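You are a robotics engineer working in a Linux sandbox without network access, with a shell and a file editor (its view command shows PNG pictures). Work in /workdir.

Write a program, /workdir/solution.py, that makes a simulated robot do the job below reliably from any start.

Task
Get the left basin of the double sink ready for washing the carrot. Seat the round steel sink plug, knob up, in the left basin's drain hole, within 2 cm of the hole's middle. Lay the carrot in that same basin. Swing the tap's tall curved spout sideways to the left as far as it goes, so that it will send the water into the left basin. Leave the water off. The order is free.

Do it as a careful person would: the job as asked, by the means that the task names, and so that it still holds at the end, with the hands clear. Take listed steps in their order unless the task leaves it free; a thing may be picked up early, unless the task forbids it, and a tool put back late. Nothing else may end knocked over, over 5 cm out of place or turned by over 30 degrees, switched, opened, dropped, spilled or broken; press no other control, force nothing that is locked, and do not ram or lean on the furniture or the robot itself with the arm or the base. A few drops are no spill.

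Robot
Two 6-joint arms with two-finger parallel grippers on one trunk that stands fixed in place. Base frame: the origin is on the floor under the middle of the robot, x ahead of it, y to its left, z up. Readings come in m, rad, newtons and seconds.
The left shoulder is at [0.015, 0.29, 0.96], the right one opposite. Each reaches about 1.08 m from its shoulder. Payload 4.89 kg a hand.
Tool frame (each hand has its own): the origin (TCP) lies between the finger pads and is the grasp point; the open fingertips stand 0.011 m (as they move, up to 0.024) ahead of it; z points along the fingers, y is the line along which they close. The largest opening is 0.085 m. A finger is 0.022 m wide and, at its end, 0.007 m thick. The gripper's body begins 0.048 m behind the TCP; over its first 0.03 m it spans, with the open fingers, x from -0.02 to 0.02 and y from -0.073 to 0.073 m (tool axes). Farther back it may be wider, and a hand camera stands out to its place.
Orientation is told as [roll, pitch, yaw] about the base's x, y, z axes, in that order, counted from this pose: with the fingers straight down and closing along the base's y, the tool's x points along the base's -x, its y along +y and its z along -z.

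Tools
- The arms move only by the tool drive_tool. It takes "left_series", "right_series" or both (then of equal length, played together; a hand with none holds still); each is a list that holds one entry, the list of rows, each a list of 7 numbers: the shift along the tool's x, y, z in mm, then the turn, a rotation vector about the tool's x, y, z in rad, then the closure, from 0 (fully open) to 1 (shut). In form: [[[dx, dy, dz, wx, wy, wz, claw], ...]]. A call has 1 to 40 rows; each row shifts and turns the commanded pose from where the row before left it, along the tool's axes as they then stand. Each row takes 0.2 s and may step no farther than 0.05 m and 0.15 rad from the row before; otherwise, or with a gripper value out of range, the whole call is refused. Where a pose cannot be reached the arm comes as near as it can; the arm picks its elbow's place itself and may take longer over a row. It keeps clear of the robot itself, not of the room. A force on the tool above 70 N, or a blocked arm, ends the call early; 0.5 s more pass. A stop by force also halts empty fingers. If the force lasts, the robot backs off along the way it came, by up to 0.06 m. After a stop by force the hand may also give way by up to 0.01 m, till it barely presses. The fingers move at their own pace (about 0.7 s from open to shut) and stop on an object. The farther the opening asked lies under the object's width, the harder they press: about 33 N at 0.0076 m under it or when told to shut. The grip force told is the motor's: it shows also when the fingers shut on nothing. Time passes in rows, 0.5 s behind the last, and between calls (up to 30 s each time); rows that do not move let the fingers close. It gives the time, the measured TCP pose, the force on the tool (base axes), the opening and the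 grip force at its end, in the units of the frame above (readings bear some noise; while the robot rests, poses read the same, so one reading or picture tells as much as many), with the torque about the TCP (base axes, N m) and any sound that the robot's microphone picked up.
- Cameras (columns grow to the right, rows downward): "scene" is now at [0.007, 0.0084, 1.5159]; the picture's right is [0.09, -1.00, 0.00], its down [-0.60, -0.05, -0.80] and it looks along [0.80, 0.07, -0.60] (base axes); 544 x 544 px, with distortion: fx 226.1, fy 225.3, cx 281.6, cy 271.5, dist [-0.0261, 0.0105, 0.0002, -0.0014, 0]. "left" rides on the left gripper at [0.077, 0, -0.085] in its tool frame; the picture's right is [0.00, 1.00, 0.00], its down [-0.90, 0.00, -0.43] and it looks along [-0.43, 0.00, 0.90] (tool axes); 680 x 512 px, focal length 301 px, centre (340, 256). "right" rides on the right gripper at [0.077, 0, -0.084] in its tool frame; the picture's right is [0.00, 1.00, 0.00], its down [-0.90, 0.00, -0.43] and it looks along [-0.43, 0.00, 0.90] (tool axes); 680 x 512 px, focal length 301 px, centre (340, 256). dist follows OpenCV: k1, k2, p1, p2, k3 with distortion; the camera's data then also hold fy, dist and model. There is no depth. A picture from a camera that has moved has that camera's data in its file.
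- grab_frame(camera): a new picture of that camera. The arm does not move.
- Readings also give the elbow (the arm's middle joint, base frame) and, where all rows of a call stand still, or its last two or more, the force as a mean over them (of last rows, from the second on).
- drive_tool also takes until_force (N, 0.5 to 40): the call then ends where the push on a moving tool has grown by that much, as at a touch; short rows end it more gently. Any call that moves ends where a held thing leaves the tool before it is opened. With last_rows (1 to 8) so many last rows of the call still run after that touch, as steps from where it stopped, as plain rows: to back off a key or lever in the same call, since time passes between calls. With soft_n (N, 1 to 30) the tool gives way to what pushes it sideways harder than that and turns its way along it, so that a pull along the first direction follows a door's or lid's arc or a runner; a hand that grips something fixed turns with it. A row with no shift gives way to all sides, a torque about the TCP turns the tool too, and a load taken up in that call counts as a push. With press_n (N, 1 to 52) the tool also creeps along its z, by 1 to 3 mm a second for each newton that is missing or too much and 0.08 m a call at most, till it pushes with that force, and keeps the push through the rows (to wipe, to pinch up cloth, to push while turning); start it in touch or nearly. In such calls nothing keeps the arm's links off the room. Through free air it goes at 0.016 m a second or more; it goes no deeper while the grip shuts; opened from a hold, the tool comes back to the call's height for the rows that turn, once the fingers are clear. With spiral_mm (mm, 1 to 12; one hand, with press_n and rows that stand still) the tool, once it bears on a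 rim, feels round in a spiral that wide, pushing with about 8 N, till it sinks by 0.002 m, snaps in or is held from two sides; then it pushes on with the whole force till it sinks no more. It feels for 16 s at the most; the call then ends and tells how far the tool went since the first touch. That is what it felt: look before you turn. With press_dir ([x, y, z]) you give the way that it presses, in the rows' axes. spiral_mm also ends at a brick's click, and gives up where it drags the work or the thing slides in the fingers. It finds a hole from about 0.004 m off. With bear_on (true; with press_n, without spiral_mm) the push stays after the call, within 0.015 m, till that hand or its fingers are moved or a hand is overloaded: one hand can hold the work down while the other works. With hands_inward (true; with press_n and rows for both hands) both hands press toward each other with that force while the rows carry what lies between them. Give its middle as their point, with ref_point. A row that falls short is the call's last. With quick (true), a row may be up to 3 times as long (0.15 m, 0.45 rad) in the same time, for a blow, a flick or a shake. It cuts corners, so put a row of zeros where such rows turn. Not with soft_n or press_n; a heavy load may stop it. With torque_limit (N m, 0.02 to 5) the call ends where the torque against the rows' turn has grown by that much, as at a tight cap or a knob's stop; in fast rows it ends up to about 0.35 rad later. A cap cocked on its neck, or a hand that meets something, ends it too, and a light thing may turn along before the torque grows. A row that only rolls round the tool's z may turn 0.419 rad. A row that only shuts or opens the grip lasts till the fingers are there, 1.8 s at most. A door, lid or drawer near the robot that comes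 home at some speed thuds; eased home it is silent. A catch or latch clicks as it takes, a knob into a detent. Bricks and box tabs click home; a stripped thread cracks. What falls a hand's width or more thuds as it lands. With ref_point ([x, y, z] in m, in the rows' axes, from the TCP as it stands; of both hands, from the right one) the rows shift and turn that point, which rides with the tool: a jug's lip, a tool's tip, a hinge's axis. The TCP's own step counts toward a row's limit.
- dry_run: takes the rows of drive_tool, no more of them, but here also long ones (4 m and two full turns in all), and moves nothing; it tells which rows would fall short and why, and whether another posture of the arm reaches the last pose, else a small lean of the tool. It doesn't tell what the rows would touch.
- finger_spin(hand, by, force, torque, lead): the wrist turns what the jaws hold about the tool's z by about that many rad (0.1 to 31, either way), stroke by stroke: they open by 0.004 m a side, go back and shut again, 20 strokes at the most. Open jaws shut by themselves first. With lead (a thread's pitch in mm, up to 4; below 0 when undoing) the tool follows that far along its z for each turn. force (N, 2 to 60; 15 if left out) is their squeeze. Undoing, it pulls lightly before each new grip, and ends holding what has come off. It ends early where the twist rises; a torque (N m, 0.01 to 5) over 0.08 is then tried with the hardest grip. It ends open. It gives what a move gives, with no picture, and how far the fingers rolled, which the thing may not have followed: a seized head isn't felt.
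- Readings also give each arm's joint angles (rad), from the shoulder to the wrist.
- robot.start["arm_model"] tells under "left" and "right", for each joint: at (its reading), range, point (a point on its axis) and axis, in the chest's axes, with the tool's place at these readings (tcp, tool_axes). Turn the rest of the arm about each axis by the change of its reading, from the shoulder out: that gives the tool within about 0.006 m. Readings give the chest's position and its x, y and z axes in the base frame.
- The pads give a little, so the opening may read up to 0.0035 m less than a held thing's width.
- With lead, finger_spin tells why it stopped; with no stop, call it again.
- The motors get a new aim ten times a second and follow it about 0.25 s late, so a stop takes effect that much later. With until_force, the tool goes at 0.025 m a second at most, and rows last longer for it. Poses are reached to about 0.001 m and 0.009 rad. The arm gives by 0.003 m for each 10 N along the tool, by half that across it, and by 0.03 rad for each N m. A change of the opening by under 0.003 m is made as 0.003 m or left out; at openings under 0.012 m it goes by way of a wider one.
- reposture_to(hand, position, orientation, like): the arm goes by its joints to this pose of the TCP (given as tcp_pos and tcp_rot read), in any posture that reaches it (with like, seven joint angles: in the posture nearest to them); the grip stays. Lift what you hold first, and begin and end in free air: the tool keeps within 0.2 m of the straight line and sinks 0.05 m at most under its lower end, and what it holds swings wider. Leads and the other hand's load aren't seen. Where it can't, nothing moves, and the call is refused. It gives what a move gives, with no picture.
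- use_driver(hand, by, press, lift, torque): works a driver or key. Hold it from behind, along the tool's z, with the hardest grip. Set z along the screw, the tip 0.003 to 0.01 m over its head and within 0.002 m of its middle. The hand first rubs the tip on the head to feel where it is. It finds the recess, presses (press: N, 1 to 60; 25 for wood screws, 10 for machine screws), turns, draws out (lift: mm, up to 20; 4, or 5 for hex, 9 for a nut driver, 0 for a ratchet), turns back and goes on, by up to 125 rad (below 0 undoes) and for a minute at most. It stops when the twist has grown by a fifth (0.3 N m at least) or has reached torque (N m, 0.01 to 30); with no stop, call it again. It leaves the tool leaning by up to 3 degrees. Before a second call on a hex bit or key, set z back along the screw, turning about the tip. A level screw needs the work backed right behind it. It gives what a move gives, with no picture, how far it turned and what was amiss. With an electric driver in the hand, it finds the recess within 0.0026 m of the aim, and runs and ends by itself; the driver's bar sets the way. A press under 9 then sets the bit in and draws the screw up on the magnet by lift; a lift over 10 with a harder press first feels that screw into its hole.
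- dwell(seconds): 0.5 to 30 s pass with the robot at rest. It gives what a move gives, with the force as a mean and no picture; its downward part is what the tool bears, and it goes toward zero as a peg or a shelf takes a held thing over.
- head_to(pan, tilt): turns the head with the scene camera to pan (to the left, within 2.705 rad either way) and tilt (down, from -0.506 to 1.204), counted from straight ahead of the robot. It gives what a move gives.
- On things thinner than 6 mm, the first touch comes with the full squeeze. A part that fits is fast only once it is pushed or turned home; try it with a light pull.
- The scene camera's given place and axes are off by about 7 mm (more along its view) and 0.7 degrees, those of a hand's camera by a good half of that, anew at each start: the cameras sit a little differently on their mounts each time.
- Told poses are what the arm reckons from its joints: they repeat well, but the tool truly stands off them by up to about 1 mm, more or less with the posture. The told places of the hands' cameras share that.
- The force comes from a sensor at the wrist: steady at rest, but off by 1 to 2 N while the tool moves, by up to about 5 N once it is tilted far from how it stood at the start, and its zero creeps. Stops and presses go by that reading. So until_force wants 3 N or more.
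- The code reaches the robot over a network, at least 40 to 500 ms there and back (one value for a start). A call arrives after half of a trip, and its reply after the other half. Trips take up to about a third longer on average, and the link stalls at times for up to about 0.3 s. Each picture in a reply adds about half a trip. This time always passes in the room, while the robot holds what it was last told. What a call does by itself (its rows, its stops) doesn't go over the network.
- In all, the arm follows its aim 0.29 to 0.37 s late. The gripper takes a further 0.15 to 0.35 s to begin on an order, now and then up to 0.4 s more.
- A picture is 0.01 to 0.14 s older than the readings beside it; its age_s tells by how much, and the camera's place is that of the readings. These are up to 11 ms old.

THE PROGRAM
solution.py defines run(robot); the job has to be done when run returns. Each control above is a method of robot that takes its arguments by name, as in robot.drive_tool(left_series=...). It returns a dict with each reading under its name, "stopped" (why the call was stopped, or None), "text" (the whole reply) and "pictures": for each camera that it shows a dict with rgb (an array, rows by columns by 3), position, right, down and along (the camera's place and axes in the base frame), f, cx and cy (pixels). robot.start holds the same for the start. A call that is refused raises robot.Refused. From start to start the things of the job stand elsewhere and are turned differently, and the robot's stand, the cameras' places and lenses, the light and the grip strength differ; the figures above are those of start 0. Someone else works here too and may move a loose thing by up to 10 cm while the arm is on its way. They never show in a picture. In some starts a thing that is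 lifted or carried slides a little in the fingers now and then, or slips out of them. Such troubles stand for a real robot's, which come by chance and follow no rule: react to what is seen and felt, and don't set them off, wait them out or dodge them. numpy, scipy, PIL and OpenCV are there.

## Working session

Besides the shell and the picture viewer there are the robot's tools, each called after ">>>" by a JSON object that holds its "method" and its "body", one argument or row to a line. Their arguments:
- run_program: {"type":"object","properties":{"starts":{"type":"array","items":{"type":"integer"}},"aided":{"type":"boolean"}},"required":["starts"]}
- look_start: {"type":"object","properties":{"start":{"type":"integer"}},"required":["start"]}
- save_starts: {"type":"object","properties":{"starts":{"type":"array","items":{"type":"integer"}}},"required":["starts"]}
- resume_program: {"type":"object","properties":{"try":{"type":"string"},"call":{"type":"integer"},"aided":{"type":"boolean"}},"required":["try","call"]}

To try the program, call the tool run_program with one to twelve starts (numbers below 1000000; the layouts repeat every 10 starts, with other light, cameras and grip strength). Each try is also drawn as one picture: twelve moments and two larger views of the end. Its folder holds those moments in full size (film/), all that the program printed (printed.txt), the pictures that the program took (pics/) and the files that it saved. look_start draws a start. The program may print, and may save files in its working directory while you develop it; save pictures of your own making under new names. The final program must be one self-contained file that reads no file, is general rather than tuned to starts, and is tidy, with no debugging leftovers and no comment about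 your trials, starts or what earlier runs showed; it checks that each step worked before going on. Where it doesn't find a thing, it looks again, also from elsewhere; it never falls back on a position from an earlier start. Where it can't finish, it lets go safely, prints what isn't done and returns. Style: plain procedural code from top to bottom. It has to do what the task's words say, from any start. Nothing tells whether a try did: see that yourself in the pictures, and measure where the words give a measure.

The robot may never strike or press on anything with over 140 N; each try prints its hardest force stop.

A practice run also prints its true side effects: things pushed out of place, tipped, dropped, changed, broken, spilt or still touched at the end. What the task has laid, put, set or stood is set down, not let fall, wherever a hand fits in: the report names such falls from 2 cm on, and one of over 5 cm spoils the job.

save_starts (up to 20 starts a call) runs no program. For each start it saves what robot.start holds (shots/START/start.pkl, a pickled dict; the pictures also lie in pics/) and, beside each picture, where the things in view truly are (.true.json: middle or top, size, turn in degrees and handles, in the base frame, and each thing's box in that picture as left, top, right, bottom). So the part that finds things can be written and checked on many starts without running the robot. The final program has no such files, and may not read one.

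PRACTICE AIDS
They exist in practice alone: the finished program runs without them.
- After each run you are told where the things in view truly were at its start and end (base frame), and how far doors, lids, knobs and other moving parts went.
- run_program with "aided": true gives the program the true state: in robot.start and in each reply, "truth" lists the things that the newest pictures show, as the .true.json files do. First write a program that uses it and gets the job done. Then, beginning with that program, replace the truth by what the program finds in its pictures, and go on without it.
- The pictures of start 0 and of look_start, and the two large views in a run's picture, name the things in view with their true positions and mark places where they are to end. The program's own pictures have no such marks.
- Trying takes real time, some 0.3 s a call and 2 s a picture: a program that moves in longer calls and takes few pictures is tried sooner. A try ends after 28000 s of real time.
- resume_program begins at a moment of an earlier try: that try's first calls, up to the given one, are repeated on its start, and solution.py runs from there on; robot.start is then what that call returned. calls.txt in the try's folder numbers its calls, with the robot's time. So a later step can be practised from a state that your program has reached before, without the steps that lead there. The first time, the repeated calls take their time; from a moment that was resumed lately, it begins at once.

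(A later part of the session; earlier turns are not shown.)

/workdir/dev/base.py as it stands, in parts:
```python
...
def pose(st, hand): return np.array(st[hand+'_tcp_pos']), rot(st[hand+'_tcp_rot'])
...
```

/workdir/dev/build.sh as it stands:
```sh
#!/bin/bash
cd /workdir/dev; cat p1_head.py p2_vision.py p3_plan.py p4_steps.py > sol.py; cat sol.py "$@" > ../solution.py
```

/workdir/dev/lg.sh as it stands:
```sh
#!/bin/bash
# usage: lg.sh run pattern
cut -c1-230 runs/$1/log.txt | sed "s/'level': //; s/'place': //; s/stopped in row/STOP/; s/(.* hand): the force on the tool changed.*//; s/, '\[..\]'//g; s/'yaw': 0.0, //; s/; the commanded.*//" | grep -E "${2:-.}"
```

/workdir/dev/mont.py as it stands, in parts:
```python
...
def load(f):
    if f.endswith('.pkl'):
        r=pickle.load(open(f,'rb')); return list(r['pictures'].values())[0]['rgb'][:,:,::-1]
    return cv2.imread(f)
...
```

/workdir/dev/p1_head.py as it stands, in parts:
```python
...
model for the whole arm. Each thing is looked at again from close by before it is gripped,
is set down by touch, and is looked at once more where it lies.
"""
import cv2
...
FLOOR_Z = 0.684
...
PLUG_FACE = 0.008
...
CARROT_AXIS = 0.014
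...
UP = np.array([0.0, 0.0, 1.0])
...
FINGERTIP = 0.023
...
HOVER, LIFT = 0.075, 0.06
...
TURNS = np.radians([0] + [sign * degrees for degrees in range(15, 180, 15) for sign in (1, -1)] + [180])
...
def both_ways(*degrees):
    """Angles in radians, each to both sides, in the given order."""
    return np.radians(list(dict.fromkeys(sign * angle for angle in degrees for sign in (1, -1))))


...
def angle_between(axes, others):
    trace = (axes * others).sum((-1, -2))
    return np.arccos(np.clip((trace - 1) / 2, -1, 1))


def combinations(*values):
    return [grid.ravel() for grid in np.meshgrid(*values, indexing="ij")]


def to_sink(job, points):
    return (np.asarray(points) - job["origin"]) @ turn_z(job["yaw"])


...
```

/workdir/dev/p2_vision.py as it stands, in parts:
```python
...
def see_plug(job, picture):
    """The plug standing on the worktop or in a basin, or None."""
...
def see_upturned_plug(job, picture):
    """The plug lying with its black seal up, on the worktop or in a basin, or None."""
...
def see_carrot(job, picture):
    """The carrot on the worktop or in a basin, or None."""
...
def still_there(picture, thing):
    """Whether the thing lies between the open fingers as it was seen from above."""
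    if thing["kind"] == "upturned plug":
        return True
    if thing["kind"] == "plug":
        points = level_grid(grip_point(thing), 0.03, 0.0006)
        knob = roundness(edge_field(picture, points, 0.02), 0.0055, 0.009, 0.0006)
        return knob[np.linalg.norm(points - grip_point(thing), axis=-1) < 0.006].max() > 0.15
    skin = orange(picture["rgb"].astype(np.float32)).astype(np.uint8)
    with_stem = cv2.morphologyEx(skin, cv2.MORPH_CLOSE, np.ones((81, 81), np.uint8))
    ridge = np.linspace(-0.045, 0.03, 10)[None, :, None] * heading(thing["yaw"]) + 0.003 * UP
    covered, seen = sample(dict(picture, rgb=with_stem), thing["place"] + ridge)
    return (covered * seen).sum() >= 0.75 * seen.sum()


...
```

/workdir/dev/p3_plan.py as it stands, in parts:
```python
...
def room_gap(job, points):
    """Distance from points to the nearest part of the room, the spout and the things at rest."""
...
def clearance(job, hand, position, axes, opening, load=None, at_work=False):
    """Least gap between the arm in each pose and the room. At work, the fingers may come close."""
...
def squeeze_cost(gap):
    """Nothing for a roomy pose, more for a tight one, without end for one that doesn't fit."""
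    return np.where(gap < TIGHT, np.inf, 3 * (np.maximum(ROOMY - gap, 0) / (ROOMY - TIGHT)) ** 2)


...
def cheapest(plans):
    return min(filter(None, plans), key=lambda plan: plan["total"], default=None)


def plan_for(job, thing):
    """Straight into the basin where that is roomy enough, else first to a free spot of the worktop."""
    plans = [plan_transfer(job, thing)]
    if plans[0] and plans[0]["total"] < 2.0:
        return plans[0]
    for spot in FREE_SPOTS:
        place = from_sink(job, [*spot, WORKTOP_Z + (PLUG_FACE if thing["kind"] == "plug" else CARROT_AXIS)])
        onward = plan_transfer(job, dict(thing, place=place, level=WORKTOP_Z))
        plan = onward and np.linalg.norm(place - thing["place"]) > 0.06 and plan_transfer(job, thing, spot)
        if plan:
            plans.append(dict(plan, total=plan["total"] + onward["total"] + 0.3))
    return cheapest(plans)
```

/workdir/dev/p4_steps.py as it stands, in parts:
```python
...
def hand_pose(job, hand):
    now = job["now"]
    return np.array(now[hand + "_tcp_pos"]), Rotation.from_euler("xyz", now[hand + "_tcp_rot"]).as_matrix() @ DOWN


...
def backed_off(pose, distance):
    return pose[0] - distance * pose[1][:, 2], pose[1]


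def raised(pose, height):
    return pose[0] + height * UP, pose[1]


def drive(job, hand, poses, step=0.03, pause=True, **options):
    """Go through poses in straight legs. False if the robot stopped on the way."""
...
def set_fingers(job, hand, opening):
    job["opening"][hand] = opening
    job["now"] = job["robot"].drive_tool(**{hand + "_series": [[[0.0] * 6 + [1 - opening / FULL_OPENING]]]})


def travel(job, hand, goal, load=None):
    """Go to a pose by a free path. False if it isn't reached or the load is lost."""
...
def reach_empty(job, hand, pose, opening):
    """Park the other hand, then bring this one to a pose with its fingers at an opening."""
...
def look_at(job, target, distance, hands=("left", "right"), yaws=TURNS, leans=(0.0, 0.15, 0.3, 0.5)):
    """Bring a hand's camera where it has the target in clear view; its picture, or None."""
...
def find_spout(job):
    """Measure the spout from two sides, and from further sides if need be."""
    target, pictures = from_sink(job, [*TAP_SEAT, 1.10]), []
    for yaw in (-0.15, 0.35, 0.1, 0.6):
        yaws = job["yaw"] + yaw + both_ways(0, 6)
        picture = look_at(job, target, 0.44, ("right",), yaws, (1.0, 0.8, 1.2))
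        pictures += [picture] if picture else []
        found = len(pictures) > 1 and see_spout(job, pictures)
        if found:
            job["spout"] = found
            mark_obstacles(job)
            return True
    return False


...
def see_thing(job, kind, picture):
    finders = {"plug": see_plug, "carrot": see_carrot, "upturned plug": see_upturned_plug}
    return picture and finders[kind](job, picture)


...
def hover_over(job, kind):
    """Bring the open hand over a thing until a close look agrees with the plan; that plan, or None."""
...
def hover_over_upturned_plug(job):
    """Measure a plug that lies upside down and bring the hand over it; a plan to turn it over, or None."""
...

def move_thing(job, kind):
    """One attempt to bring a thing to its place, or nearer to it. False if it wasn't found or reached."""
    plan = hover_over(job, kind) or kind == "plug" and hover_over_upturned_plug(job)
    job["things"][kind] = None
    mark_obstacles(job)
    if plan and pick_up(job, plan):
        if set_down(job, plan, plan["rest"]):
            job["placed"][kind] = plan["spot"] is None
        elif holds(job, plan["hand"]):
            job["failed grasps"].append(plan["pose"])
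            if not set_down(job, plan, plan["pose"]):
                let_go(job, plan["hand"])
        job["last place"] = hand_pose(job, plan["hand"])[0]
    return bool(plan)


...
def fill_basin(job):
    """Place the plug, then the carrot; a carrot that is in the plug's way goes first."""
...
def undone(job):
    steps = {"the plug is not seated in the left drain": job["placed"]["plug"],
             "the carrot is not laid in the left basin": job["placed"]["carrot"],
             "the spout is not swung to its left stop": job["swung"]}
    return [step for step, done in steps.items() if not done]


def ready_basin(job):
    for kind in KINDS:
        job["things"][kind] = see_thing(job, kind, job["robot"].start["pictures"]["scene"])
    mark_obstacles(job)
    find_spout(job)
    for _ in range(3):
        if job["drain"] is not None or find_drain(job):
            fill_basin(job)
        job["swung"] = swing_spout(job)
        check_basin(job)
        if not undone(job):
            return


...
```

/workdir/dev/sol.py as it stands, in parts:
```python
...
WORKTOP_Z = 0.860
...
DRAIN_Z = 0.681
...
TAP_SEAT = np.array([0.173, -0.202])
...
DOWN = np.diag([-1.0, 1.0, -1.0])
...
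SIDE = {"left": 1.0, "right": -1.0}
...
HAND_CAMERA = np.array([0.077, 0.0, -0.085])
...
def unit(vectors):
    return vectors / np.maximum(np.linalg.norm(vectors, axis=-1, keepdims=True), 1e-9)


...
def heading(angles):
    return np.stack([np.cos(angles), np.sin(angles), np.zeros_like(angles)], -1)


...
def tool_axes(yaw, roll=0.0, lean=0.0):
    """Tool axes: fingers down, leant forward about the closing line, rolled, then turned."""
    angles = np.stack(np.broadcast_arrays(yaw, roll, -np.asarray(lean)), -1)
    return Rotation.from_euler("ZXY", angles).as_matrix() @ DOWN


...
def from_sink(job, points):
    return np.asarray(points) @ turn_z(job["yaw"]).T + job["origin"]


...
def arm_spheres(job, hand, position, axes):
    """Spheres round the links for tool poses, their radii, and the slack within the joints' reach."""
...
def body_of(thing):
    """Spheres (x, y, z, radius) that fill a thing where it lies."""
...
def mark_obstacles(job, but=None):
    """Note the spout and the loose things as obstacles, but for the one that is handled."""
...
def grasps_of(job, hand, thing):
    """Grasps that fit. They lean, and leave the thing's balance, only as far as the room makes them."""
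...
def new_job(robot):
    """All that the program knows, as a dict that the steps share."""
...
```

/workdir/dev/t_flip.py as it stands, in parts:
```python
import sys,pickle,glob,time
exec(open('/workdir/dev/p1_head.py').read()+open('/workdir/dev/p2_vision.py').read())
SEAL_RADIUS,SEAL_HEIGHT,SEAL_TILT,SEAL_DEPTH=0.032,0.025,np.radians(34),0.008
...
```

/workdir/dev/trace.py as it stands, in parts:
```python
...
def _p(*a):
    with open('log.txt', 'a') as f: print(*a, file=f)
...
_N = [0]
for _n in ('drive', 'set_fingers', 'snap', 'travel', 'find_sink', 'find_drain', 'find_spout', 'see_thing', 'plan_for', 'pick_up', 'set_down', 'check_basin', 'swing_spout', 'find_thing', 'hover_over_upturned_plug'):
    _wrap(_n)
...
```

```bash
cd /workdir; python - <<'E'
import pickle,glob
exec(open('dev/sol.py').read())
class Rb: pass
r=Rb(); r.start=pickle.load(open('shots/1/start.pkl','rb')); job=new_job(r)
ax=Rotation.from_euler('xyz',[-.01,-1,.325]).as_matrix()@DOWN
m,rad,sl=arm_spheres(job,'right',np.array([.4364,-.3307,1.2516]),ax); print(m[:5].round(3),np.hypot(*m[3,:2]),sl)
v=[]
for f in glob.glob('runs/012_*/s??.pkl'):
    d=pickle.load(open(f,'rb')); cam=list(d['pictures'])[0]
    if d['pose']: 
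        m=arm_spheres(job,cam,*d['pose'])[0]; v.append((round(float(np.hypot(*m[3,:2])),3),cam,m[3].round(2).tolist(),f[9:]))
v.sort(); print(*v[:36:3],sep='\n'); print([x for x in v if x[1]=='left'][:2])
E
awk 'length>120{print FILENAME": "FNR": "length}' dev/p?_*.py
```

```text
[[ 0.145 -0.312  0.96 ]
 [ 0.059 -0.244  1.049]
 [-0.028 -0.175  1.138]
 [-0.114 -0.107  1.228]
 [-0.2   -0.216  1.228]] 0.15670570993389138 0.031462865331197326
(0.136, 'right', [-0.09, -0.1, 1.23], 'start30/s16.pkl')
(0.139, 'right', [-0.09, -0.1, 1.23], 'start27/s17.pkl')
(0.142, 'right', [-0.1, -0.1, 1.23], 'start22/s13.pkl')
(0.143, 'right', [-0.1, -0.1, 1.23], 'start29/s15.pkl')
(0.149, 'right', [-0.1, -0.11, 1.24], 'start20/s02.pkl')
(0.154, 'right', [-0.1, -0.12, 1.24], 'start27/s02.pkl')
(0.156, 'right', [-0.11, -0.11, 1.24], 'start23/s02.pkl')
(0.174, 'left', [-0.07, 0.16, 1.3], 'start26/s07.pkl')
(0.194, 'left', [-0.0, 0.19, 1.34], 'start26/s09.pkl')
(0.228, 'left', [0.04, 0.22, 1.36], 'start26/s10.pkl')
(0.235, 'right', [-0.16, -0.17, 1.25], 'start28/s13.pkl')
(0.237, 'left', [-0.02, 0.24, 1.36], 'start30/s07.pkl')
[(0.163, 'left', [-0.08, 0.14, 1.28], 'start26/s06.pkl'), (0.17, 'left', [-0.09, 0.14, 1.27], 'start26/s08.pkl')]
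```

```bash
cd /workdir; python - <<'E'
import pickle,glob
exec(open('dev/sol.py').read())
class Rb: pass
r=Rb(); r.start=pickle.load(open('shots/1/start.pkl','rb')); job=new_job(r); job['origin']=np.array([.552,-.034,0])
for dist in (.44,.41,.39):
  for yaw in (-.15,.1,.25,.35,.6):
    ax=tool_axes(yaw,0.,1.); eye=from_sink(job,[*TAP_SEAT,1.1])-dist*ax@unit(np.array([-.27,0,1])); p=eye-ax@HAND_CAMERA
    m,_,sl=arm_spheres(job,'right',p,ax); print(dist,yaw,m[3].round(3),round(float(np.hypot(m[3,0]+.18,m[3,1])),3),round(float(sl),3),end=' | ')
  print()
E
```

```text
0.44 -0.15 [-0.166 -0.4    1.345] 0.4 0.087 | 0.44 0.1 [-0.228 -0.281  1.272] 0.285 0.083 | 0.44 0.25 [-0.16  -0.139  1.229] 0.14 0.035 | 0.44 0.35 [-0.088 -0.093  1.226] 0.131 0.028 | 0.44 0.6 [ 0.018 -0.133  1.3  ] 0.239 0.028 | 
0.41 -0.15 [-0.148 -0.377  1.353] 0.378 0.092 | 0.41 0.1 [-0.2   -0.285  1.297] 0.286 0.113 | 0.41 0.25 [-0.161 -0.183  1.268] 0.184 0.078 | 0.41 0.35 [-0.11  -0.141  1.264] 0.157 0.067 | 0.41 0.6 [-0.005 -0.151  1.311] 0.232 0.031 | 
0.39 -0.15 [-0.135 -0.363  1.358] 0.366 0.095 | 0.39 0.1 [-0.18  -0.287  1.313] 0.287 0.12 | 0.39 0.25 [-0.152 -0.205  1.29 ] 0.207 0.098 | 0.39 0.35 [-0.112 -0.168  1.287] 0.181 0.075 | 0.39 0.6 [-0.013 -0.167  1.321] 0.236 0.035 | 
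```

```bash
cd /workdir; python - <<'E'
def sub(f,a,b):
    s=open(f).read(); assert s.count(a)==1,(f,a,s.count(a)); open(f,'w').write(s.replace(a,b))
H,V,P,S=['dev/p1_head.py','dev/p2_vision.py','dev/p3_plan.py','dev/p4_steps.py']
sub(S,'look_at(job, target, 0.44,','look_at(job, target, 0.41,')
sub(S,'''    finders = {"plug": see_plug, "carrot": see_carrot, "upturned plug": see_upturned_plug}
    return picture and finders[kind](job, picture)''','''    if not picture:
        return None
    if kind == "carrot":
        return see_carrot(job, picture)
    return see_plug(job, picture) if kind == "plug" else see_upturned_plug(job, picture)''')
sub(H,'''is set down by touch, and is looked at once more where it lies.
''','''is set down by touch, and is looked at once more where it lies. What has been moved or has
slipped is searched for and taken anew; a plug that lies upside down is turned over first.
''')
sub(V,'''    """Whether the thing lies between the open fingers as it was seen from above."""
    if thing["kind"] == "upturned plug":
        return True
''','''    """Whether the thing lies between the open fingers as it was seen from above."""
    if thing["kind"] == "upturned plug":
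        return True  # It may show only its edge from here; the grip's width tells instead.
''')
sub(S,'''    plan = hover_over(job, kind) or kind == "plug" and hover_over_upturned_plug(job)
''','''    plan = hover_over(job, kind)
    if not plan and kind == "plug" and not job["things"]["plug"]:
        plan = hover_over_upturned_plug(job)
''')
sub(S,'''def ready_basin(job):
''','''def ready_basin(job):
    """The steps in their order; the round is repeated while the last look finds something amiss."""
''')
E
cat > dev/x_drop.py <<'E'


_rng = None
_left = {'plug': 0, 'carrot': 1, 'upturned plug': 0}
_sd = set_down
def set_down(job, plan, pose):
    global _rng
    kind = plan['thing']['kind']
    if _rng is None: _rng = np.random.default_rng(int(job['robot'].start['pictures']['scene']['rgb'].sum()))
    if _left[kind] and plan['spot'] is None:
        _left[kind] -= 1
        v = _rng.uniform(0.02, 0.08)
        p = from_sink(job, [-v * _rng.uniform(0, 0.8), v, 0.94])
        if travel(job, plan['hand'], (p, pose[1]), plan['load']):
            _p('DROP', kind, to_sink(job, p).round(3))
            set_fingers(job, plan['hand'], 0.05); set_fingers(job, plan['hand'], 0.0)
            r = job['robot'].grab_frame(camera='left')
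            _p('TRUTH', [(t['name'], t.get('centre'), t.get('yaw'), t.get('tilt')) for t in r.get('truth', []) if t['name'] in ('carrot', 'sink plug')])
            return False
    return _sd(job, plan, pose)
E
dev/build.sh trace.py x_drop.py; python -c "
import ast;ast.parse(open('/workdir/solution.py').read())"
```

```text
(no output)
```

>>> {"method": "run_program", "body": {
  "starts": [1,3,6],
  "aided": true
}}

```text
start 1: the program ran to its end; ended at 247 s after 91 calls; force stops 0; side effects: carrot was dropped, not set down; picture: runs/016_start1/film.png
truly, at the start (base frame, m): sink plug middle [0.507, 0.396, 0.874], turned 147.0 degrees; left plug hole top [0.557, -0.032, 0.68], turned -90.0 degrees; carrot middle [0.768, 0.268, 0.876], turned -13.0 degrees; left sink basin top [0.557, -0.032, 0.684], turned -90.0 degrees; tap spout middle [0.687, -0.25, 1.131], turned to 20.0 degrees (shut 20.0, open -45.0)
truly, at the end (base frame, m): sink plug middle [0.558, -0.032, 0.694], turned 147.0 degrees; left plug hole top [0.557, -0.032, 0.68], turned -90.0 degrees; carrot middle [0.563, 0.102, 0.692], turned -1.0 degrees; left sink basin top [0.557, -0.032, 0.684], turned -90.0 degrees; tap spout middle [0.701, -0.199, 1.131], turned to -50.0 degrees (shut 20.0, open -45.0); bin liner middle [0.672, 0.568, 1.132]; scrap bin middle [0.672, 0.568, 1.102], turned -90.0 degrees
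truly, parts that move: tap spout turns from 20 (shut) to -45 (open) degrees: 20 at the start, -50 to 20 on the way, -50 at the end; tap lever turns from 0 (shut) to 35 (open) degrees: 0 at the start, 0 to 0 on the way, 0 at the end; tap temperature knob turns from 0 (shut) to 80 (open) degrees: 0 at the start, 0 to 0 on the way, 0 at the end; tip-out tray turns from 0 (shut) to 40 (open) degrees: -0 at the start, -0 to -0 on the way, -0 at the end; utensil drawer slides from 0 (shut) to 380 (open) mm: 0 at the start, 0 to 0 on the way, 0 at the end
Not done: the carrot is not laid in the left basin

start 3: the program ran to its end; ended at 180 s after 72 calls; force stops 0; side effects: none; picture: runs/016_start3/film.png
truly, at the start (base frame, m): sink plug middle [0.444, 0.328, 0.874], turned 117.0 degrees; left plug hole top [0.557, -0.032, 0.68], turned -90.0 degrees; carrot middle [0.739, 0.334, 0.876], turned 36.0 degrees; left sink basin top [0.557, -0.032, 0.684], turned -90.0 degrees; tap spout middle [0.687, -0.25, 1.131], turned to 20.0 degrees (shut 20.0, open -45.0)
truly, at the end (base frame, m): sink plug middle [0.557, -0.032, 0.694], turned 118.0 degrees; left plug hole top [0.557, -0.032, 0.68], turned -90.0 degrees; carrot middle [0.49, 0.008, 0.697], turned 66.0 degrees; left sink basin top [0.557, -0.032, 0.684], turned -90.0 degrees; tap spout middle [0.701, -0.199, 1.131], turned to -50.0 degrees (shut 20.0, open -45.0); bin liner middle [0.672, 0.568, 1.132]; scrap bin middle [0.672, 0.568, 1.102], turned -90.0 degrees
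truly, parts that move: tap spout turns from 20 (shut) to -45 (open) degrees: 20 at the start, -50 to 20 on the way, -50 at the end; tap lever turns from 0 (shut) to 35 (open) degrees: 0 at the start, 0 to 0 on the way, 0 at the end; tap temperature knob turns from 0 (shut) to 80 (open) degrees: 0 at the start, 0 to 0 on the way, 0 at the end; tip-out tray turns from 0 (shut) to 40 (open) degrees: -0 at the start, -0 to -0 on the way, -0 at the end; utensil drawer slides from 0 (shut) to 380 (open) mm: 0 at the start, 0 to 0 on the way, 0 at the end
Done: the left basin is ready.

start 6: the program ran to its end; ended at 171 s after 70 calls; force stops 0; side effects: none; picture: runs/016_start6/film.png
truly, at the start (base frame, m): sink plug middle [0.303, 0.424, 0.874], turned -144.0 degrees; left plug hole top [0.557, -0.032, 0.68], turned -90.0 degrees; carrot middle [0.587, 0.256, 0.876], turned 158.0 degrees; left sink basin top [0.557, -0.032, 0.684], turned -90.0 degrees; tap spout middle [0.687, -0.25, 1.131], turned to 20.0 degrees (shut 20.0, open -45.0)
truly, at the end (base frame, m): sink plug middle [0.556, -0.032, 0.694], turned -140.0 degrees; left plug hole top [0.557, -0.032, 0.68], turned -90.0 degrees; carrot middle [0.522, -0.093, 0.7], turned 149.0 degrees; left sink basin top [0.557, -0.032, 0.684], turned -90.0 degrees; tap spout middle [0.701, -0.199, 1.131], turned to -50.0 degrees (shut 20.0, open -45.0); bin liner middle [0.672, 0.568, 1.132]; scrap bin middle [0.672, 0.568, 1.102], turned -90.0 degrees
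truly, parts that move: tap spout turns from 20 (shut) to -45 (open) degrees: 20 at the start, -50 to 20 on the way, -50 at the end; tap lever turns from 0 (shut) to 35 (open) degrees: 0 at the start, 0 to 0 on the way, 0 at the end; tap temperature knob turns from 0 (shut) to 80 (open) degrees: 0 at the start, 0 to 0 on the way, 0 at the end; tip-out tray turns from 0 (shut) to 40 (open) degrees: -0 at the start, -0 to -0 on the way, -0 at the end; utensil drawer slides from 0 (shut) to 380 (open) mm: 0 at the start, 0 to 0 on the way, 0 at the end
Done: the left basin is ready.
```

```bash
cd /workdir; dev/lg.sh 016_start1 | sed -n '/DROP/,$p' | sed "s/{'cost.*'hand'://; s/'pose'://; s/'depth.*//" | grep -v "see_thing.*None" | cut -c1-150 | head -36; dev/lg.sh 016_start3 "TRUTH" | cut -c1-150;  dev/lg.sh 016_start6 "TRUTH" | cut -c1-150
```

```text
DROP carrot [-0.001  0.029  0.94 ]
   105.0 set_fingers left [0.5575, -0.0015, 0.9398] [0.8, 0.8, -0.9] w 0.0501  
   106.9 set_fingers left [0.5575, -0.0015, 0.9397] [1.0, 0.5, -0.7] w 0.0  
TRUTH [('sink plug', [0.558, -0.032, 0.694], 147.0, 0), ('carrot', [0.563, 0.102, 0.692], -1.0, 141)]
106.9 s14 see_thing ['carrot'] {[0.5732, 0.1101, 0.698], 0.684, 'yaw': -0.118, 'score': 0.923} 
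106.9 s14 find_thing ['carrot'] {[0.5732, 0.1101, 0.698], 0.684, 'yaw': -0.118, 'score': 0.923} 
106.9 s14 plan_for [] None 
106.9 s16 see_thing ['carrot'] {[0.5744, 0.1116, 0.698], 0.684, 'yaw': -0.134, 'score': 0.911} 
106.9 s16 find_thing ['carrot'] {[0.5744, 0.1116, 0.698], 0.684, 'yaw': -0.134, 'score': 0.911} 
106.9 s16 plan_for [] None 
106.9 s18 see_thing ['carrot'] {[0.5734, 0.1118, 0.698], 0.684, 'yaw': -0.135, 'score': 0.924} 
106.9 s18 find_thing ['carrot'] {[0.5734, 0.1118, 0.698], 0.684, 'yaw': -0.135, 'score': 0.924} 
106.9 s18 plan_for [] None 
   127.9 drive right [0.6261, -0.3209, 1.1495] [-0.5, 0.5, -1.7] w 0.0 6 
   144.4 drive right [0.6201, -0.1498, 1.1495] [-1.8, -0.2, -0.5] w 0.0 6 STOP 32 
   145.9 drive right [0.6201, -0.1497, 1.1495] [-1.1, 0.5, -0.3] w 0.0 6 STOP 3 
155.2 s20 find_spout [] True [{'pivot': [0.173, -0.2002], 'angle': -0.827, 'score': 0.383}]
155.2 s20 swing_spout [] True 
164.7 s21 see_thing ['plug'] {[0.5566, -0.0312, 0.692], 0.684, 'score': 1.158} 
164.7 s21 check_basin [] None [{'plug': True, 'carrot': False}]
   179.1 drive right [0.6107, -0.1723, 1.1518] [-1.6, 1.3, -0.5] w 0.0 6 
   182.4 drive right [0.6231, -0.1515, 1.1498] [-1.6, -0.2, 0.2] w 0.0 6 STOP 12 
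   184.0 drive right [0.623, -0.1513, 1.1498] [-1.8, -0.1, -0.3] w 0.0 6 STOP 3 
193.2 s23 find_spout [] True [{'pivot': [0.173, -0.2002], 'angle': -0.827, 'score': 0.381}]
193.2 s23 swing_spout [] True 
202.6 s24 see_thing ['plug'] {[0.5566, -0.0304, 0.692], 0.684, 'score': 1.162} 
202.6 s24 check_basin [] None [{'plug': True, 'carrot': False}]
   216.9 drive right [0.6098, -0.1738, 1.1498] [-1.7, 1.1, 0.0] w 0.0 6 
   220.4 drive right [0.6239, -0.152, 1.1501] [-1.8, 0.5, -0.1] w 0.0 6 STOP 12 
   221.9 drive right [0.6238, -0.1518, 1.15] [-1.2, 0.1, -0.9] w 0.0 6 STOP 3 
231.1 s26 find_spout [] True [{'pivot': [0.173, -0.2011], 'angle': -0.839, 'score': 0.384}]
231.1 s26 swing_spout [] True 
240.7 s27 see_thing ['plug'] {[0.5566, -0.0304, 0.692], 0.684, 'score': 1.173} 
240.7 s27 check_basin [] None [{'plug': True, 'carrot': False}]
TRUTH [('sink plug', [0.557, -0.032, 0.694], 118.0, 0), ('carrot', [0.545, -0.011, 0.702], 72.0, 65)]
TRUTH [('sink plug', [0.556, -0.032, 0.694], -140.0, 0), ('carrot', [0.586, 0.053, 0.699], 144.0, 50)]
```

```bash
cd /workdir; dev/build.sh; wc -l solution.py; awk 'length>120' solution.py; python - <<'E'
import ast,re,builtins
src=open('solution.py').read(); t=ast.parse(src)
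top=set()
for n in t.body:
    if isinstance(n,ast.FunctionDef): top.add(n.name)
    elif isinstance(n,ast.Assign): top|={x.id for tg in n.targets for x in ast.walk(tg) if isinstance(x,ast.Name)}
    elif isinstance(n,(ast.Import,ast.ImportFrom)): top|={a.asname or a.name for a in n.names}
used={x.id for x in ast.walk(t) if isinstance(x,ast.Name) and isinstance(x.ctx,ast.Load)}
print('unused top:',top-used-{'run'})
for f in t.body:
    if isinstance(f,ast.FunctionDef):
        st={x.id for x in ast.walk(f) if isinstance(x,ast.Name) and isinstance(x.ctx,ast.Store)}|{a.arg for x in ast.walk(f) if isinstance(x,ast.arguments) for a in x.args+([x.vararg] if x.vararg else [])+([x.kwarg] if x.kwarg else [])}|{x.name for x in ast.walk(f) if isinstance(x,(ast.FunctionDef,ast.ExceptHandler)) and x is not f and x.name}
        ld={x.id for x in ast.walk(f) if isinstance(x,ast.Name) and isinstance(x.ctx,ast.Load)}
        if st-ld-{'_'}: print(f.name,'unused',st-ld-{'_'})
        if ld-st-top-set(dir(builtins)): print(f.name,'UNDEFINED',ld-st-top-set(dir(builtins)))
print([l for l in src.split('\n') if re.search(r'truth|pickle|open\(|layout|trial|debug',l)])
E
sed -n 1,66p solution.py; (timeout 500 python dev/t_rand.py 3 30 > /tmp/r1.txt 2>&1 &  timeout 500 python dev/t_rand.py 4 30 far > /tmp/r2.txt 2>&1; wait); cat /tmp/r?.txt | wc -l; grep -h -E "NO|Error|Trace" /tmp/r1.txt /tmp/r2.txt
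```

```text
1098 solution.py
unused top: set()
['    trial_yaws = np.radians(np.arange(-30, 30.1, 0.25))', '        for yaw in trial_yaws:', '        yaws.append(trial_yaws[np.argmax(np.convolve(sharpness, np.hanning(7), "same"))])']
"""Seat the plug in the left basin, lay the carrot beside it and swing the spout to the left.

The sink is found by its outline and gives the frame (u toward the wall, v to the left, origin
in the left drain) in which the room is modelled. Every pose and path is checked against that
model for the whole arm. Each thing is looked at again from close by before it is gripped,
is set down by touch, and is looked at once more where it lies. What has been moved or has
slipped is searched for and taken anew; a plug that lies upside down is turned over first.
"""
import cv2
import numpy as np
from scipy.optimize import least_squares
from scipy.sparse.csgraph import shortest_path
from scipy.spatial.transform import Rotation

# Shape of the sink and its surroundings, in the sink's frame (m).
WORKTOP_Z = 0.860
RIM_Z = 0.866
FLOOR_Z = 0.684
DRAIN_Z = 0.681
WORKTOP_FRONT, WALL = -0.312, 0.330
SINK_FRONT, SINK_BACK, SINK_LEFT = -0.231, 0.255, 0.233
BASINS = np.array([[-0.008, 0.0], [-0.008, -0.364]])
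BASIN_HALF = np.array([0.181, 0.170])
BASIN_CORNER = 0.08
TAP_SEAT = np.array([0.173, -0.202])
BOXES = np.array([
    [[-0.005, 0.525, 0.86], [0.33, 1.30, 0.995]],    # wire rack and what stands behind it
    [[-0.005, 0.75, 0.86], [0.33, 1.30, 1.25]],      # steamer
    [[-0.05, 0.70, 1.52], [0.33, 1.60, 2.30]],       # wall cupboard
    [[0.22, -0.53, 1.08], [0.33, -0.23, 1.38]],      # utensil holder
    [[0.145, -0.23, 0.86], [0.20, -0.10, 0.99]]])    # tap body with its water lever
DRUMS = np.array([                                   # u, v, radius, foot, top
    [0.115, 0.600, 0.095, 0.98, 1.10],               # scrap bin
    [0.115, 0.600, 0.125, 1.09, 1.225]])             # its liner

# Shape of the things of the job (m).
DRAIN_RING = 0.0356
PLUG_RADIUS = 0.040
PLUG_FACE = 0.008
KNOB_HEIGHT = 0.024
SEAL_RADIUS = 0.032
UPTURNED_HEIGHT, UPTURNED_SLANT = 0.022, 0.6         # the plug lying on its knob and rim (m, rad)
CARROT_LENGTH = 0.167
CARROT_AXIS = 0.014
CARROT_BALANCE = 0.025
SPOUT_REACH = 0.136
SPOUT_TIP_Z = 1.128
SPOUT_BEND_Z = 1.138

# The robot.
DOWN = np.diag([-1.0, 1.0, -1.0])
UP = np.array([0.0, 0.0, 1.0])
SIDE = {"left": 1.0, "right": -1.0}
FULL_OPENING = 0.085
FINGERTIP = 0.023
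HAND_CAMERA = np.array([0.077, 0.0, -0.085])

# How the job is done.
KINDS = ("plug", "carrot")
ATTEMPTS = 12
OPENING = {"plug": 0.045, "carrot": 0.060, "upturned plug": FULL_OPENING}
RELEASE = {"plug": 0.035, "carrot": 0.050, "upturned plug": FULL_OPENING}
GRIP_WIDTHS = {"plug": (0.011, 0.020), "carrot": (0.018, 0.038), "upturned plug": (0.052, 0.078)}
CARROT_BESIDE = 0.078
HOVER, LIFT = 0.075, 0.06
ROOMY, TIGHT = 0.025, 0.006
60
[ 0.56 -0.03] p [-0.04  0.47] c [0.13 0.5 ] 0 | plug l 0.3 l0  | carrot NOPLAN
```

```bash
cd /workdir; sed -i 's/trial_yaws/possible_yaws/g' dev/p2_vision.py; dev/build.sh; cat > dev/t_map.py <<'E'
import sys,pickle
exec(open('/workdir/dev/sol.py').read())
class Rb: pass
r=Rb(); r.start=pickle.load(open('/workdir/shots/0/start.pkl','rb')); job=new_job(r)
job['drain']=np.array([.557,-.032,DRAIN_Z]); job['origin']=job['drain']*[1,1,0]; job['spout']={'pivot':TAP_SEAT,'angle':.35}
for v in map(float,sys.argv[1:]):
    row=[]
    for u in (0,.06,.12,.18,.23):
        o=''
        for a in np.radians(np.arange(0,360,30)):
            th=dict(kind='carrot',place=from_sink(job,[u,v,.874])+.025*heading(a),yaw=a,level=WORKTOP_Z); job['things']={'carrot':th,'plug':None}; mark_obstacles(job,'carrot')
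            b=to_sink(job,body_of(th)[:,:3])
            if ((b[:,1]>.51)&(b[:,0]>-.02)).any() or b[:,0].max()>.32: o+=' '; continue
            o+='.' if any(grasps_of(job,h,th) for h in SIDE) else 'X'
        row.append(o)
    print(v,*row,sep=' | ',flush=True)
E
python dev/t_map.py .42 .44 .46 .48 .50
```

```text
0.42 | ............ | ............ | ............ | ............ | ....XX.....X
0.44 | ......... .. | ......... .. | ......... .. | ......... .. | ....XX... XX
0.46 | ..  ....  .. | ..   ...   . | ..   ...   . | X.   X..   X | XX   XX.   X
0.48 | .   ...   .. | X     .      | X     X      | X     X      | X     X     
0.5 | .     .    . | X     .      | X     X      | X     X      | X     X     
```

>>> {"method": "run_program", "body": {
  "starts": [100,101,102,103,104,105]
}}

```text
start 100: the program ran to its end; ended at 175 s after 73 calls; force stops 0; side effects: none; picture: runs/017_start100/film.png
truly, at the start (base frame, m): sink plug middle [0.366, 0.401, 0.874], turned -23.0 degrees; left plug hole top [0.557, -0.032, 0.68], turned -90.0 degrees; carrot middle [0.769, 0.418, 0.876], turned -173.0 degrees; left sink basin top [0.557, -0.032, 0.684], turned -90.0 degrees; tap spout middle [0.687, -0.25, 1.131], turned to 20.0 degrees (shut 20.0, open -45.0)
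truly, at the end (base frame, m): sink plug middle [0.558, -0.031, 0.694], turned -23.0 degrees; left plug hole top [0.557, -0.032, 0.68], turned -90.0 degrees; carrot middle [0.538, 0.045, 0.7], turned -163.0 degrees; left sink basin top [0.557, -0.032, 0.684], turned -90.0 degrees; tap spout middle [0.701, -0.199, 1.131], turned to -50.0 degrees (shut 20.0, open -45.0); bin liner middle [0.672, 0.568, 1.132]; scrap bin middle [0.672, 0.568, 1.102], turned -90.0 degrees
truly, parts that move: tap spout turns from 20 (shut) to -45 (open) degrees: 20 at the start, -50 to 20 on the way, -50 at the end; tap lever turns from 0 (shut) to 35 (open) degrees: 0 at the start, 0 to 0 on the way, 0 at the end; tap temperature knob turns from 0 (shut) to 80 (open) degrees: 0 at the start, 0 to 0 on the way, 0 at the end; tip-out tray turns from 0 (shut) to 40 (open) degrees: -0 at the start, -0 to -0 on the way, -0 at the end; utensil drawer slides from 0 (shut) to 380 (open) mm: 0 at the start, 0 to 0 on the way, 0 at the end
Done: the left basin is ready.

start 101: the program ran to its end; ended at 150 s after 56 calls; force stops 0; side effects: none; picture: runs/017_start101/film.png
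truly, at the start (base frame, m): sink plug middle [0.507, 0.396, 0.874], turned 147.0 degrees; left plug hole top [0.557, -0.032, 0.68], turned -90.0 degrees; carrot middle [0.768, 0.268, 0.876], turned -13.0 degrees; left sink basin top [0.557, -0.032, 0.684], turned -90.0 degrees; tap spout middle [0.687, -0.25, 1.131], turned to 20.0 degrees (shut 20.0, open -45.0)
truly, at the end (base frame, m): sink plug middle [0.559, -0.033, 0.695], turned 147.0 degrees; left plug hole top [0.557, -0.032, 0.68], turned -90.0 degrees; carrot middle [0.576, 0.042, 0.7], turned -15.0 degrees; left sink basin top [0.557, -0.032, 0.684], turned -90.0 degrees; tap spout middle [0.701, -0.199, 1.131], turned to -50.0 degrees (shut 20.0, open -45.0); bin liner middle [0.672, 0.568, 1.132]; scrap bin middle [0.672, 0.568, 1.102], turned -90.0 degrees
truly, parts that move: tap spout turns from 20 (shut) to -45 (open) degrees: 20 at the start, -50 to 20 on the way, -50 at the end; tap lever turns from 0 (shut) to 35 (open) degrees: 0 at the start, 0 to 0 on the way, 0 at the end; tap temperature knob turns from 0 (shut) to 80 (open) degrees: 0 at the start, 0 to 0 on the way, 0 at the end; tip-out tray turns from 0 (shut) to 40 (open) degrees: -0 at the start, -0 to -0 on the way, -0 at the end; utensil drawer slides from 0 (shut) to 380 (open) mm: 0 at the start, 0 to 0 on the way, 0 at the end
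Done: the left basin is ready.

start 102: the program ran to its end; ended at 148 s after 58 calls; force stops 0; side effects: none; picture: runs/017_start102/film.png
truly, at the start (base frame, m): sink plug middle [0.297, 0.234, 0.874], turned -83.0 degrees; left plug hole top [0.557, -0.032, 0.68], turned -90.0 degrees; carrot middle [0.396, 0.482, 0.876], turned -48.0 degrees; left sink basin top [0.557, -0.032, 0.684], turned -90.0 degrees; tap spout middle [0.687, -0.25, 1.131], turned to 20.0 degrees (shut 20.0, open -45.0)
truly, at the end (base frame, m): sink plug middle [0.556, -0.032, 0.694], turned -83.0 degrees; left plug hole top [0.557, -0.032, 0.68], turned -90.0 degrees; carrot middle [0.617, 0.017, 0.7], turned -44.0 degrees; left sink basin top [0.557, -0.032, 0.684], turned -90.0 degrees; tap spout middle [0.701, -0.199, 1.131], turned to -50.0 degrees (shut 20.0, open -45.0); bin liner middle [0.672, 0.568, 1.132]; scrap bin middle [0.672, 0.568, 1.102], turned -90.0 degrees
truly, parts that move: tap spout turns from 20 (shut) to -45 (open) degrees: 20 at the start, -50 to 20 on the way, -50 at the end; tap lever turns from 0 (shut) to 35 (open) degrees: 0 at the start, 0 to 0 on the way, 0 at the end; tap temperature knob turns from 0 (shut) to 80 (open) degrees: 0 at the start, 0 to 0 on the way, 0 at the end; tip-out tray turns from 0 (shut) to 40 (open) degrees: -0 at the start, -0 to -0 on the way, -0 at the end; utensil drawer slides from 0 (shut) to 380 (open) mm: 0 at the start, 0 to 0 on the way, 0 at the end
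Done: the left basin is ready.

start 103: the program ran to its end; ended at 165 s after 58 calls; force stops 0; side effects: none; picture: runs/017_start103/film.png
truly, at the start (base frame, m): sink plug middle [0.444, 0.328, 0.874], turned 117.0 degrees; left plug hole top [0.557, -0.032, 0.68], turned -90.0 degrees; carrot middle [0.739, 0.334, 0.876], turned 36.0 degrees; left sink basin top [0.557, -0.032, 0.684], turned -90.0 degrees; tap spout middle [0.687, -0.25, 1.131], turned to 20.0 degrees (shut 20.0, open -45.0)
truly, at the end (base frame, m): sink plug middle [0.557, -0.032, 0.694], turned 117.0 degrees; left plug hole top [0.557, -0.032, 0.68], turned -90.0 degrees; carrot middle [0.483, -0.008, 0.7], turned 76.0 degrees; left sink basin top [0.557, -0.032, 0.684], turned -90.0 degrees; tap spout middle [0.701, -0.199, 1.131], turned to -50.0 degrees (shut 20.0, open -45.0); bin liner middle [0.672, 0.568, 1.132]; scrap bin middle [0.672, 0.568, 1.102], turned -90.0 degrees
truly, parts that move: tap spout turns from 20 (shut) to -45 (open) degrees: 20 at the start, -50 to 20 on the way, -50 at the end; tap lever turns from 0 (shut) to 35 (open) degrees: 0 at the start, 0 to 0 on the way, 0 at the end; tap temperature knob turns from 0 (shut) to 80 (open) degrees: 0 at the start, 0 to 0 on the way, 0 at the end; tip-out tray turns from 0 (shut) to 40 (open) degrees: -0 at the start, -0 to -0 on the way, -0 at the end; utensil drawer slides from 0 (shut) to 380 (open) mm: 0 at the start, 0 to 0 on the way, 0 at the end
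Done: the left basin is ready.

start 104: the program ran to its end; ended at 160 s after 56 calls; force stops 0; side effects: none; picture: runs/017_start104/film.png
truly, at the start (base frame, m): sink plug middle [0.543, 0.187, 0.874], turned 120.0 degrees; left plug hole top [0.807, -0.081, 0.68], turned -90.0 degrees; carrot middle [0.69, 0.381, 0.876], turned -86.0 degrees; left sink basin top [0.807, -0.081, 0.684], turned -90.0 degrees; tap spout middle [0.937, -0.299, 1.131], turned to 20.0 degrees (shut 20.0, open -45.0)
truly, at the end (base frame, m): sink plug middle [0.808, -0.082, 0.694], turned 120.0 degrees; left plug hole top [0.807, -0.081, 0.68], turned -90.0 degrees; carrot middle [0.729, -0.082, 0.7], turned -89.0 degrees; left sink basin top [0.807, -0.081, 0.684], turned -90.0 degrees; tap spout middle [0.951, -0.249, 1.131], turned to -50.0 degrees (shut 20.0, open -45.0)
truly, parts that move: tap spout turns from 20 (shut) to -45 (open) degrees: 20 at the start, -50 to 20 on the way, -50 at the end; tap lever turns from 0 (shut) to 35 (open) degrees: 0 at the start, 0 to 0 on the way, 0 at the end; tap temperature knob turns from 0 (shut) to 80 (open) degrees: 0 at the start, 0 to 0 on the way, 0 at the end; tip-out tray turns from 0 (shut) to 40 (open) degrees: -0 at the start, -0 to -0 on the way, -0 at the end; utensil drawer slides from 0 (shut) to 380 (open) mm: 0 at the start, 0 to 0 on the way, 0 at the end
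Done: the left basin is ready.

start 105: the program ran to its end; ended at 154 s after 61 calls; force stops 0; side effects: none; picture: runs/017_start105/film.png
truly, at the start (base frame, m): sink plug middle [0.319, 0.435, 0.874], turned -175.0 degrees; left plug hole top [0.557, -0.032, 0.68], turned -90.0 degrees; carrot middle [0.731, 0.328, 0.876], turned -78.0 degrees; left sink basin top [0.557, -0.032, 0.684], turned -90.0 degrees; tap spout middle [0.687, -0.25, 1.131], turned to 20.0 degrees (shut 20.0, open -45.0)
truly, at the end (base frame, m): sink plug middle [0.557, -0.033, 0.694], turned -175.0 degrees; left plug hole top [0.557, -0.032, 0.68], turned -90.0 degrees; carrot middle [0.478, -0.03, 0.7], turned -90.0 degrees; left sink basin top [0.557, -0.032, 0.684], turned -90.0 degrees; tap spout middle [0.701, -0.199, 1.131], turned to -50.0 degrees (shut 20.0, open -45.0); bin liner middle [0.672, 0.568, 1.132]; scrap bin middle [0.672, 0.568, 1.102], turned -90.0 degrees
truly, parts that move: tap spout turns from 20 (shut) to -45 (open) degrees: 20 at the start, -50 to 20 on the way, -50 at the end; tap lever turns from 0 (shut) to 35 (open) degrees: 0 at the start, 0 to 0 on the way, 0 at the end; tap temperature knob turns from 0 (shut) to 80 (open) degrees: 0 at the start, 0 to 0 on the way, 0 at the end; tip-out tray turns from 0 (shut) to 40 (open) degrees: -0 at the start, -0 to -0 on the way, -0 at the end; utensil drawer slides from 0 (shut) to 380 (open) mm: 0 at the start, 0 to 0 on the way, 0 at the end
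Done: the left basin is ready.
```

```bash
cd /workdir; mkdir -p dev/v3; cp dev/p?_*.py solution.py dev/v3/; python - <<'E'
def sub(f,a,b):
    s=open(f).read(); assert s.count(a)==1,(f,a,s.count(a)); open(f,'w').write(s.replace(a,b))
H,V,P,S=['dev/p1_head.py','dev/p2_vision.py','dev/p3_plan.py','dev/p4_steps.py']
sub(P,'''    return cheapest(plans)
''','''    return cheapest(plans)


def plan_stroke(job, carrot):
    """A pose of the shut fingers just over the carrot's far side and a shift toward the open, or None."""
    aside = heading(carrot["yaw"] + np.pi / 2)
    out = max(aside, -aside, key=lambda way: room_gap(job, carrot["place"] + STROKE * way + 0.12 * UP))
    yaws, rolls, leans, behind = combinations(TURNS, both_ways(0, 20, 40), both_ways(0, 20, 35, 50),
                                              [0.028, 0.02, 0.01, 0.0, -0.008])
    axes = tool_axes(yaws, rolls, leans)
    positions = carrot["place"] - behind[:, None] * out + (CARROT_AXIS + 0.015) * UP - FINGERTIP * axes[..., 2]
    plans = []
    for hand in SIDE:
        gaps = np.min([clearance(job, hand, positions + shift, axes, 0.0)
                       for shift in (0, -0.02 * UP, STROKE * out - 0.02 * UP, -HOVER * axes[..., 2])], 0)
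        costs = (0.3 * squeeze_cost(gaps) - 60 * behind + np.abs(leans) + np.abs(rolls)
                 + 0.15 * angle_between(axes, hand_pose(job, hand)[1]) + 0.8 * (hand != "left"))
        index = int(np.argmin(costs))
        if np.isfinite(costs[index]):
            plans.append({"total": costs[index], "hand": hand, "pose": (positions[index], axes[index]),
                          "shift": STROKE * out})
    return cheapest(plans)
''')
sub(H,'HOVER, LIFT = 0.075, 0.06','HOVER, LIFT, STROKE = 0.075, 0.06, 0.06')
sub(S,'''def move_thing(job, kind):''','''def draw_out_carrot(job):
    """Look closely at a carrot that no grip fits and, if need be, stroke it into the open."""
    picture = look_at(job, job["things"]["carrot"]["place"], 0.3)
    carrot = job["things"]["carrot"] = see_thing(job, "carrot", picture)
    mark_obstacles(job, but="carrot")
    if not carrot or plan_for(job, carrot):
        return bool(carrot)
    plan = plan_stroke(job, carrot)
    mark_obstacles(job)
    if not plan or not reach_empty(job, plan["hand"], backed_off(plan["pose"], HOVER), 0.0):
        return False
    hand, pose = plan["hand"], plan["pose"]
    drive(job, hand, [pose, raised(pose, -0.03)], 0.004, until_force=4)
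    position, axes = hand_pose(job, hand)
    drive(job, hand, [(position + plan["shift"], axes)], 0.004, press_n=4, press_dir=(-UP @ axes).tolist())
    drive(job, hand, [backed_off(hand_pose(job, hand), HOVER)], 0.015)
    job["things"]["carrot"], job["last place"] = None, carrot["place"]
    return True


def move_thing(job, kind):''')
sub(S,'''    if not plan and kind == "plug" and not''','''    if not plan and kind == "carrot" and job["things"]["carrot"]:
        return draw_out_carrot(job)
    if not plan and kind == "plug" and not''')
t=open('dev/trace.py').read().replace("'hover_over_upturned_plug'):","'hover_over_upturned_plug', 'plan_stroke', 'draw_out_carrot'):"); open('dev/trace.py','w').write(t)
E
cat > dev/x_res.py <<'E'


class _R:
    def __init__(s, r, st): s._r, s.start = r, st
    def __getattr__(s, n): return getattr(s._r, n)
def run(robot):
    job = new_job(_R(robot, _pk.load(open('/workdir/shots/1/start.pkl', 'rb'))))
    job['now'] = robot.dwell(seconds=0.5); job['opening']['left'] = 0.0
    job['drain'] = np.array([.5574, -.031, DRAIN_Z]); job['origin'] = job['drain'] * [1, 1, 0]
    job['spout'] = {'pivot': TAP_SEAT, 'angle': .35}; job['placed']['plug'] = True
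    job['things']['plug'] = dict(kind='plug', place=job['drain'] + PLUG_FACE * UP, yaw=0, level=FLOOR_Z)
    job['attempts']['carrot'] = 6
    fill_basin(job); print(undone(job))
E
dev/build.sh trace.py x_res.py; grep -n " 106.9 s" runs/016_start1/calls.txt; grep -n " 219.[0-9] s" runs/013_start7/calls.txt
sed -i "s/o+='.' if any(grasps_of(job,h,th) for h in SIDE) else 'X'/o+='.' if any(grasps_of(job,h,th) for h in SIDE) else 's' if plan_stroke(job,th) else 'X'/" dev/t_map.py; python dev/t_map.py .42 .44 .46 .48 .50
```

```text
40:40 106.9 s drive_tool
154:154 219.9 s drive_tool
0.42 | ............ | ............ | ............ | ............ | ....ss.....s
0.44 | ......... .. | ......... .. | ......... .. | ......... .. | ....ss... ss
0.46 | ..  ....  .. | ..   ...   . | ..   ...   . | s.   s..   s | ss   ss.   s
0.48 | .   ...   .. | s     .      | s     s      | s     s      | s     s     
0.5 | .     .    . | s     .      | s     s      | s     s      | s     s     
```

>>> {"method": "resume_program", "body": {
  "try": "016_start1",
  "call": 40,
  "aided": true
}}

```text
start 1: the program ran to its end; ended at 120 s after 8 calls; force stops 0; side effects: carrot was dropped, not set down; spout was not taken as far as it goes; picture: runs/018_start1/film.png
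truly, at the start (base frame, m): sink plug middle [0.507, 0.396, 0.874], turned 147.0 degrees; left plug hole top [0.557, -0.032, 0.68], turned -90.0 degrees; carrot middle [0.768, 0.268, 0.876], turned -13.0 degrees; left sink basin top [0.557, -0.032, 0.684], turned -90.0 degrees; tap spout middle [0.687, -0.25, 1.131], turned to 20.0 degrees (shut 20.0, open -45.0)
truly, at the end (base frame, m): sink plug middle [0.558, -0.032, 0.694], turned 147.0 degrees; left plug hole top [0.557, -0.032, 0.68], turned -90.0 degrees; carrot middle [0.563, 0.102, 0.692], turned -1.0 degrees; left sink basin top [0.557, -0.032, 0.684], turned -90.0 degrees; tap spout middle [0.687, -0.25, 1.131], turned to 20.0 degrees (shut 20.0, open -45.0); tap lever middle [0.729, -0.164, 0.939], turned to 0.0 degrees (shut 0.0, open 35.0); tap temperature knob middle [0.73, -0.178, 0.903], turned to 0.0 degrees (shut 0.0, open 80.0); tip-out tray middle [0.255, -0.2, 0.753], turned to -0.0 degrees (shut 0.0, open 40.0)
truly, parts that move: tap spout turns from 20 (shut) to -45 (open) degrees: 20 at the start, 20 to 20 on the way, 20 at the end; tap lever turns from 0 (shut) to 35 (open) degrees: 0 at the start, 0 to 0 on the way, 0 at the end; tap temperature knob turns from 0 (shut) to 80 (open) degrees: 0 at the start, 0 to 0 on the way, 0 at the end; tip-out tray turns from 0 (shut) to 40 (open) degrees: -0 at the start, -0 to -0 on the way, -0 at the end; utensil drawer slides from 0 (shut) to 380 (open) mm: 0 at the start, 0 to 0 on the way, 0 at the end
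['the carrot is not laid in the left basin', 'the spout is not swung to its left stop']
```

>>> {"method": "resume_program", "body": {
  "try": "013_start7",
  "call": 154,
  "aided": true
}}

```text
start 7: the program ran to its end; ended at 568 s after 206 calls; force stops 0; side effects: plug left tipped; carrot was dropped, not set down; spout was not taken as far as it goes; carrot was let fall 21 cm into its place; picture: runs/019_start7/film.png
truly, at the start (base frame, m): sink plug middle [0.322, 0.311, 0.874], turned 128.0 degrees; left plug hole top [0.557, -0.032, 0.68], turned -90.0 degrees; carrot middle [0.718, 0.384, 0.876], turned -114.0 degrees; left sink basin top [0.557, -0.032, 0.684], turned -90.0 degrees; tap spout middle [0.687, -0.25, 1.131], turned to 20.0 degrees (shut 20.0, open -45.0)
truly, at the end (base frame, m): sink plug middle [0.682, -0.054, 0.699], turned -79.0 degrees; left plug hole top [0.557, -0.032, 0.68], turned -90.0 degrees; carrot middle [0.535, 0.05, 0.7], turned -166.0 degrees; left sink basin top [0.557, -0.032, 0.684], turned -90.0 degrees; tap spout middle [0.687, -0.25, 1.131], turned to 20.0 degrees (shut 20.0, open -45.0); tap temperature knob middle [0.73, -0.178, 0.903], turned to 0.0 degrees (shut 0.0, open 80.0); tap lever middle [0.729, -0.164, 0.939], turned to 0.0 degrees (shut 0.0, open 35.0); tip-out tray middle [0.255, -0.2, 0.753], turned to -0.0 degrees (shut 0.0, open 40.0)
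truly, parts that move: tap spout turns from 20 (shut) to -45 (open) degrees: 20 at the start, 20 to 20 on the way, 20 at the end; tap lever turns from 0 (shut) to 35 (open) degrees: 0 at the start, 0 to 0 on the way, 0 at the end; tap temperature knob turns from 0 (shut) to 80 (open) degrees: 0 at the start, 0 to 0 on the way, 0 at the end; tip-out tray turns from 0 (shut) to 40 (open) degrees: -0 at the start, -0 to -0 on the way, -0 at the end; utensil drawer slides from 0 (shut) to 380 (open) mm: 0 at the start, 0 to 0 on the way, 0 at the end
['the plug is not seated in the left drain', 'the spout is not swung to its left stop']
```

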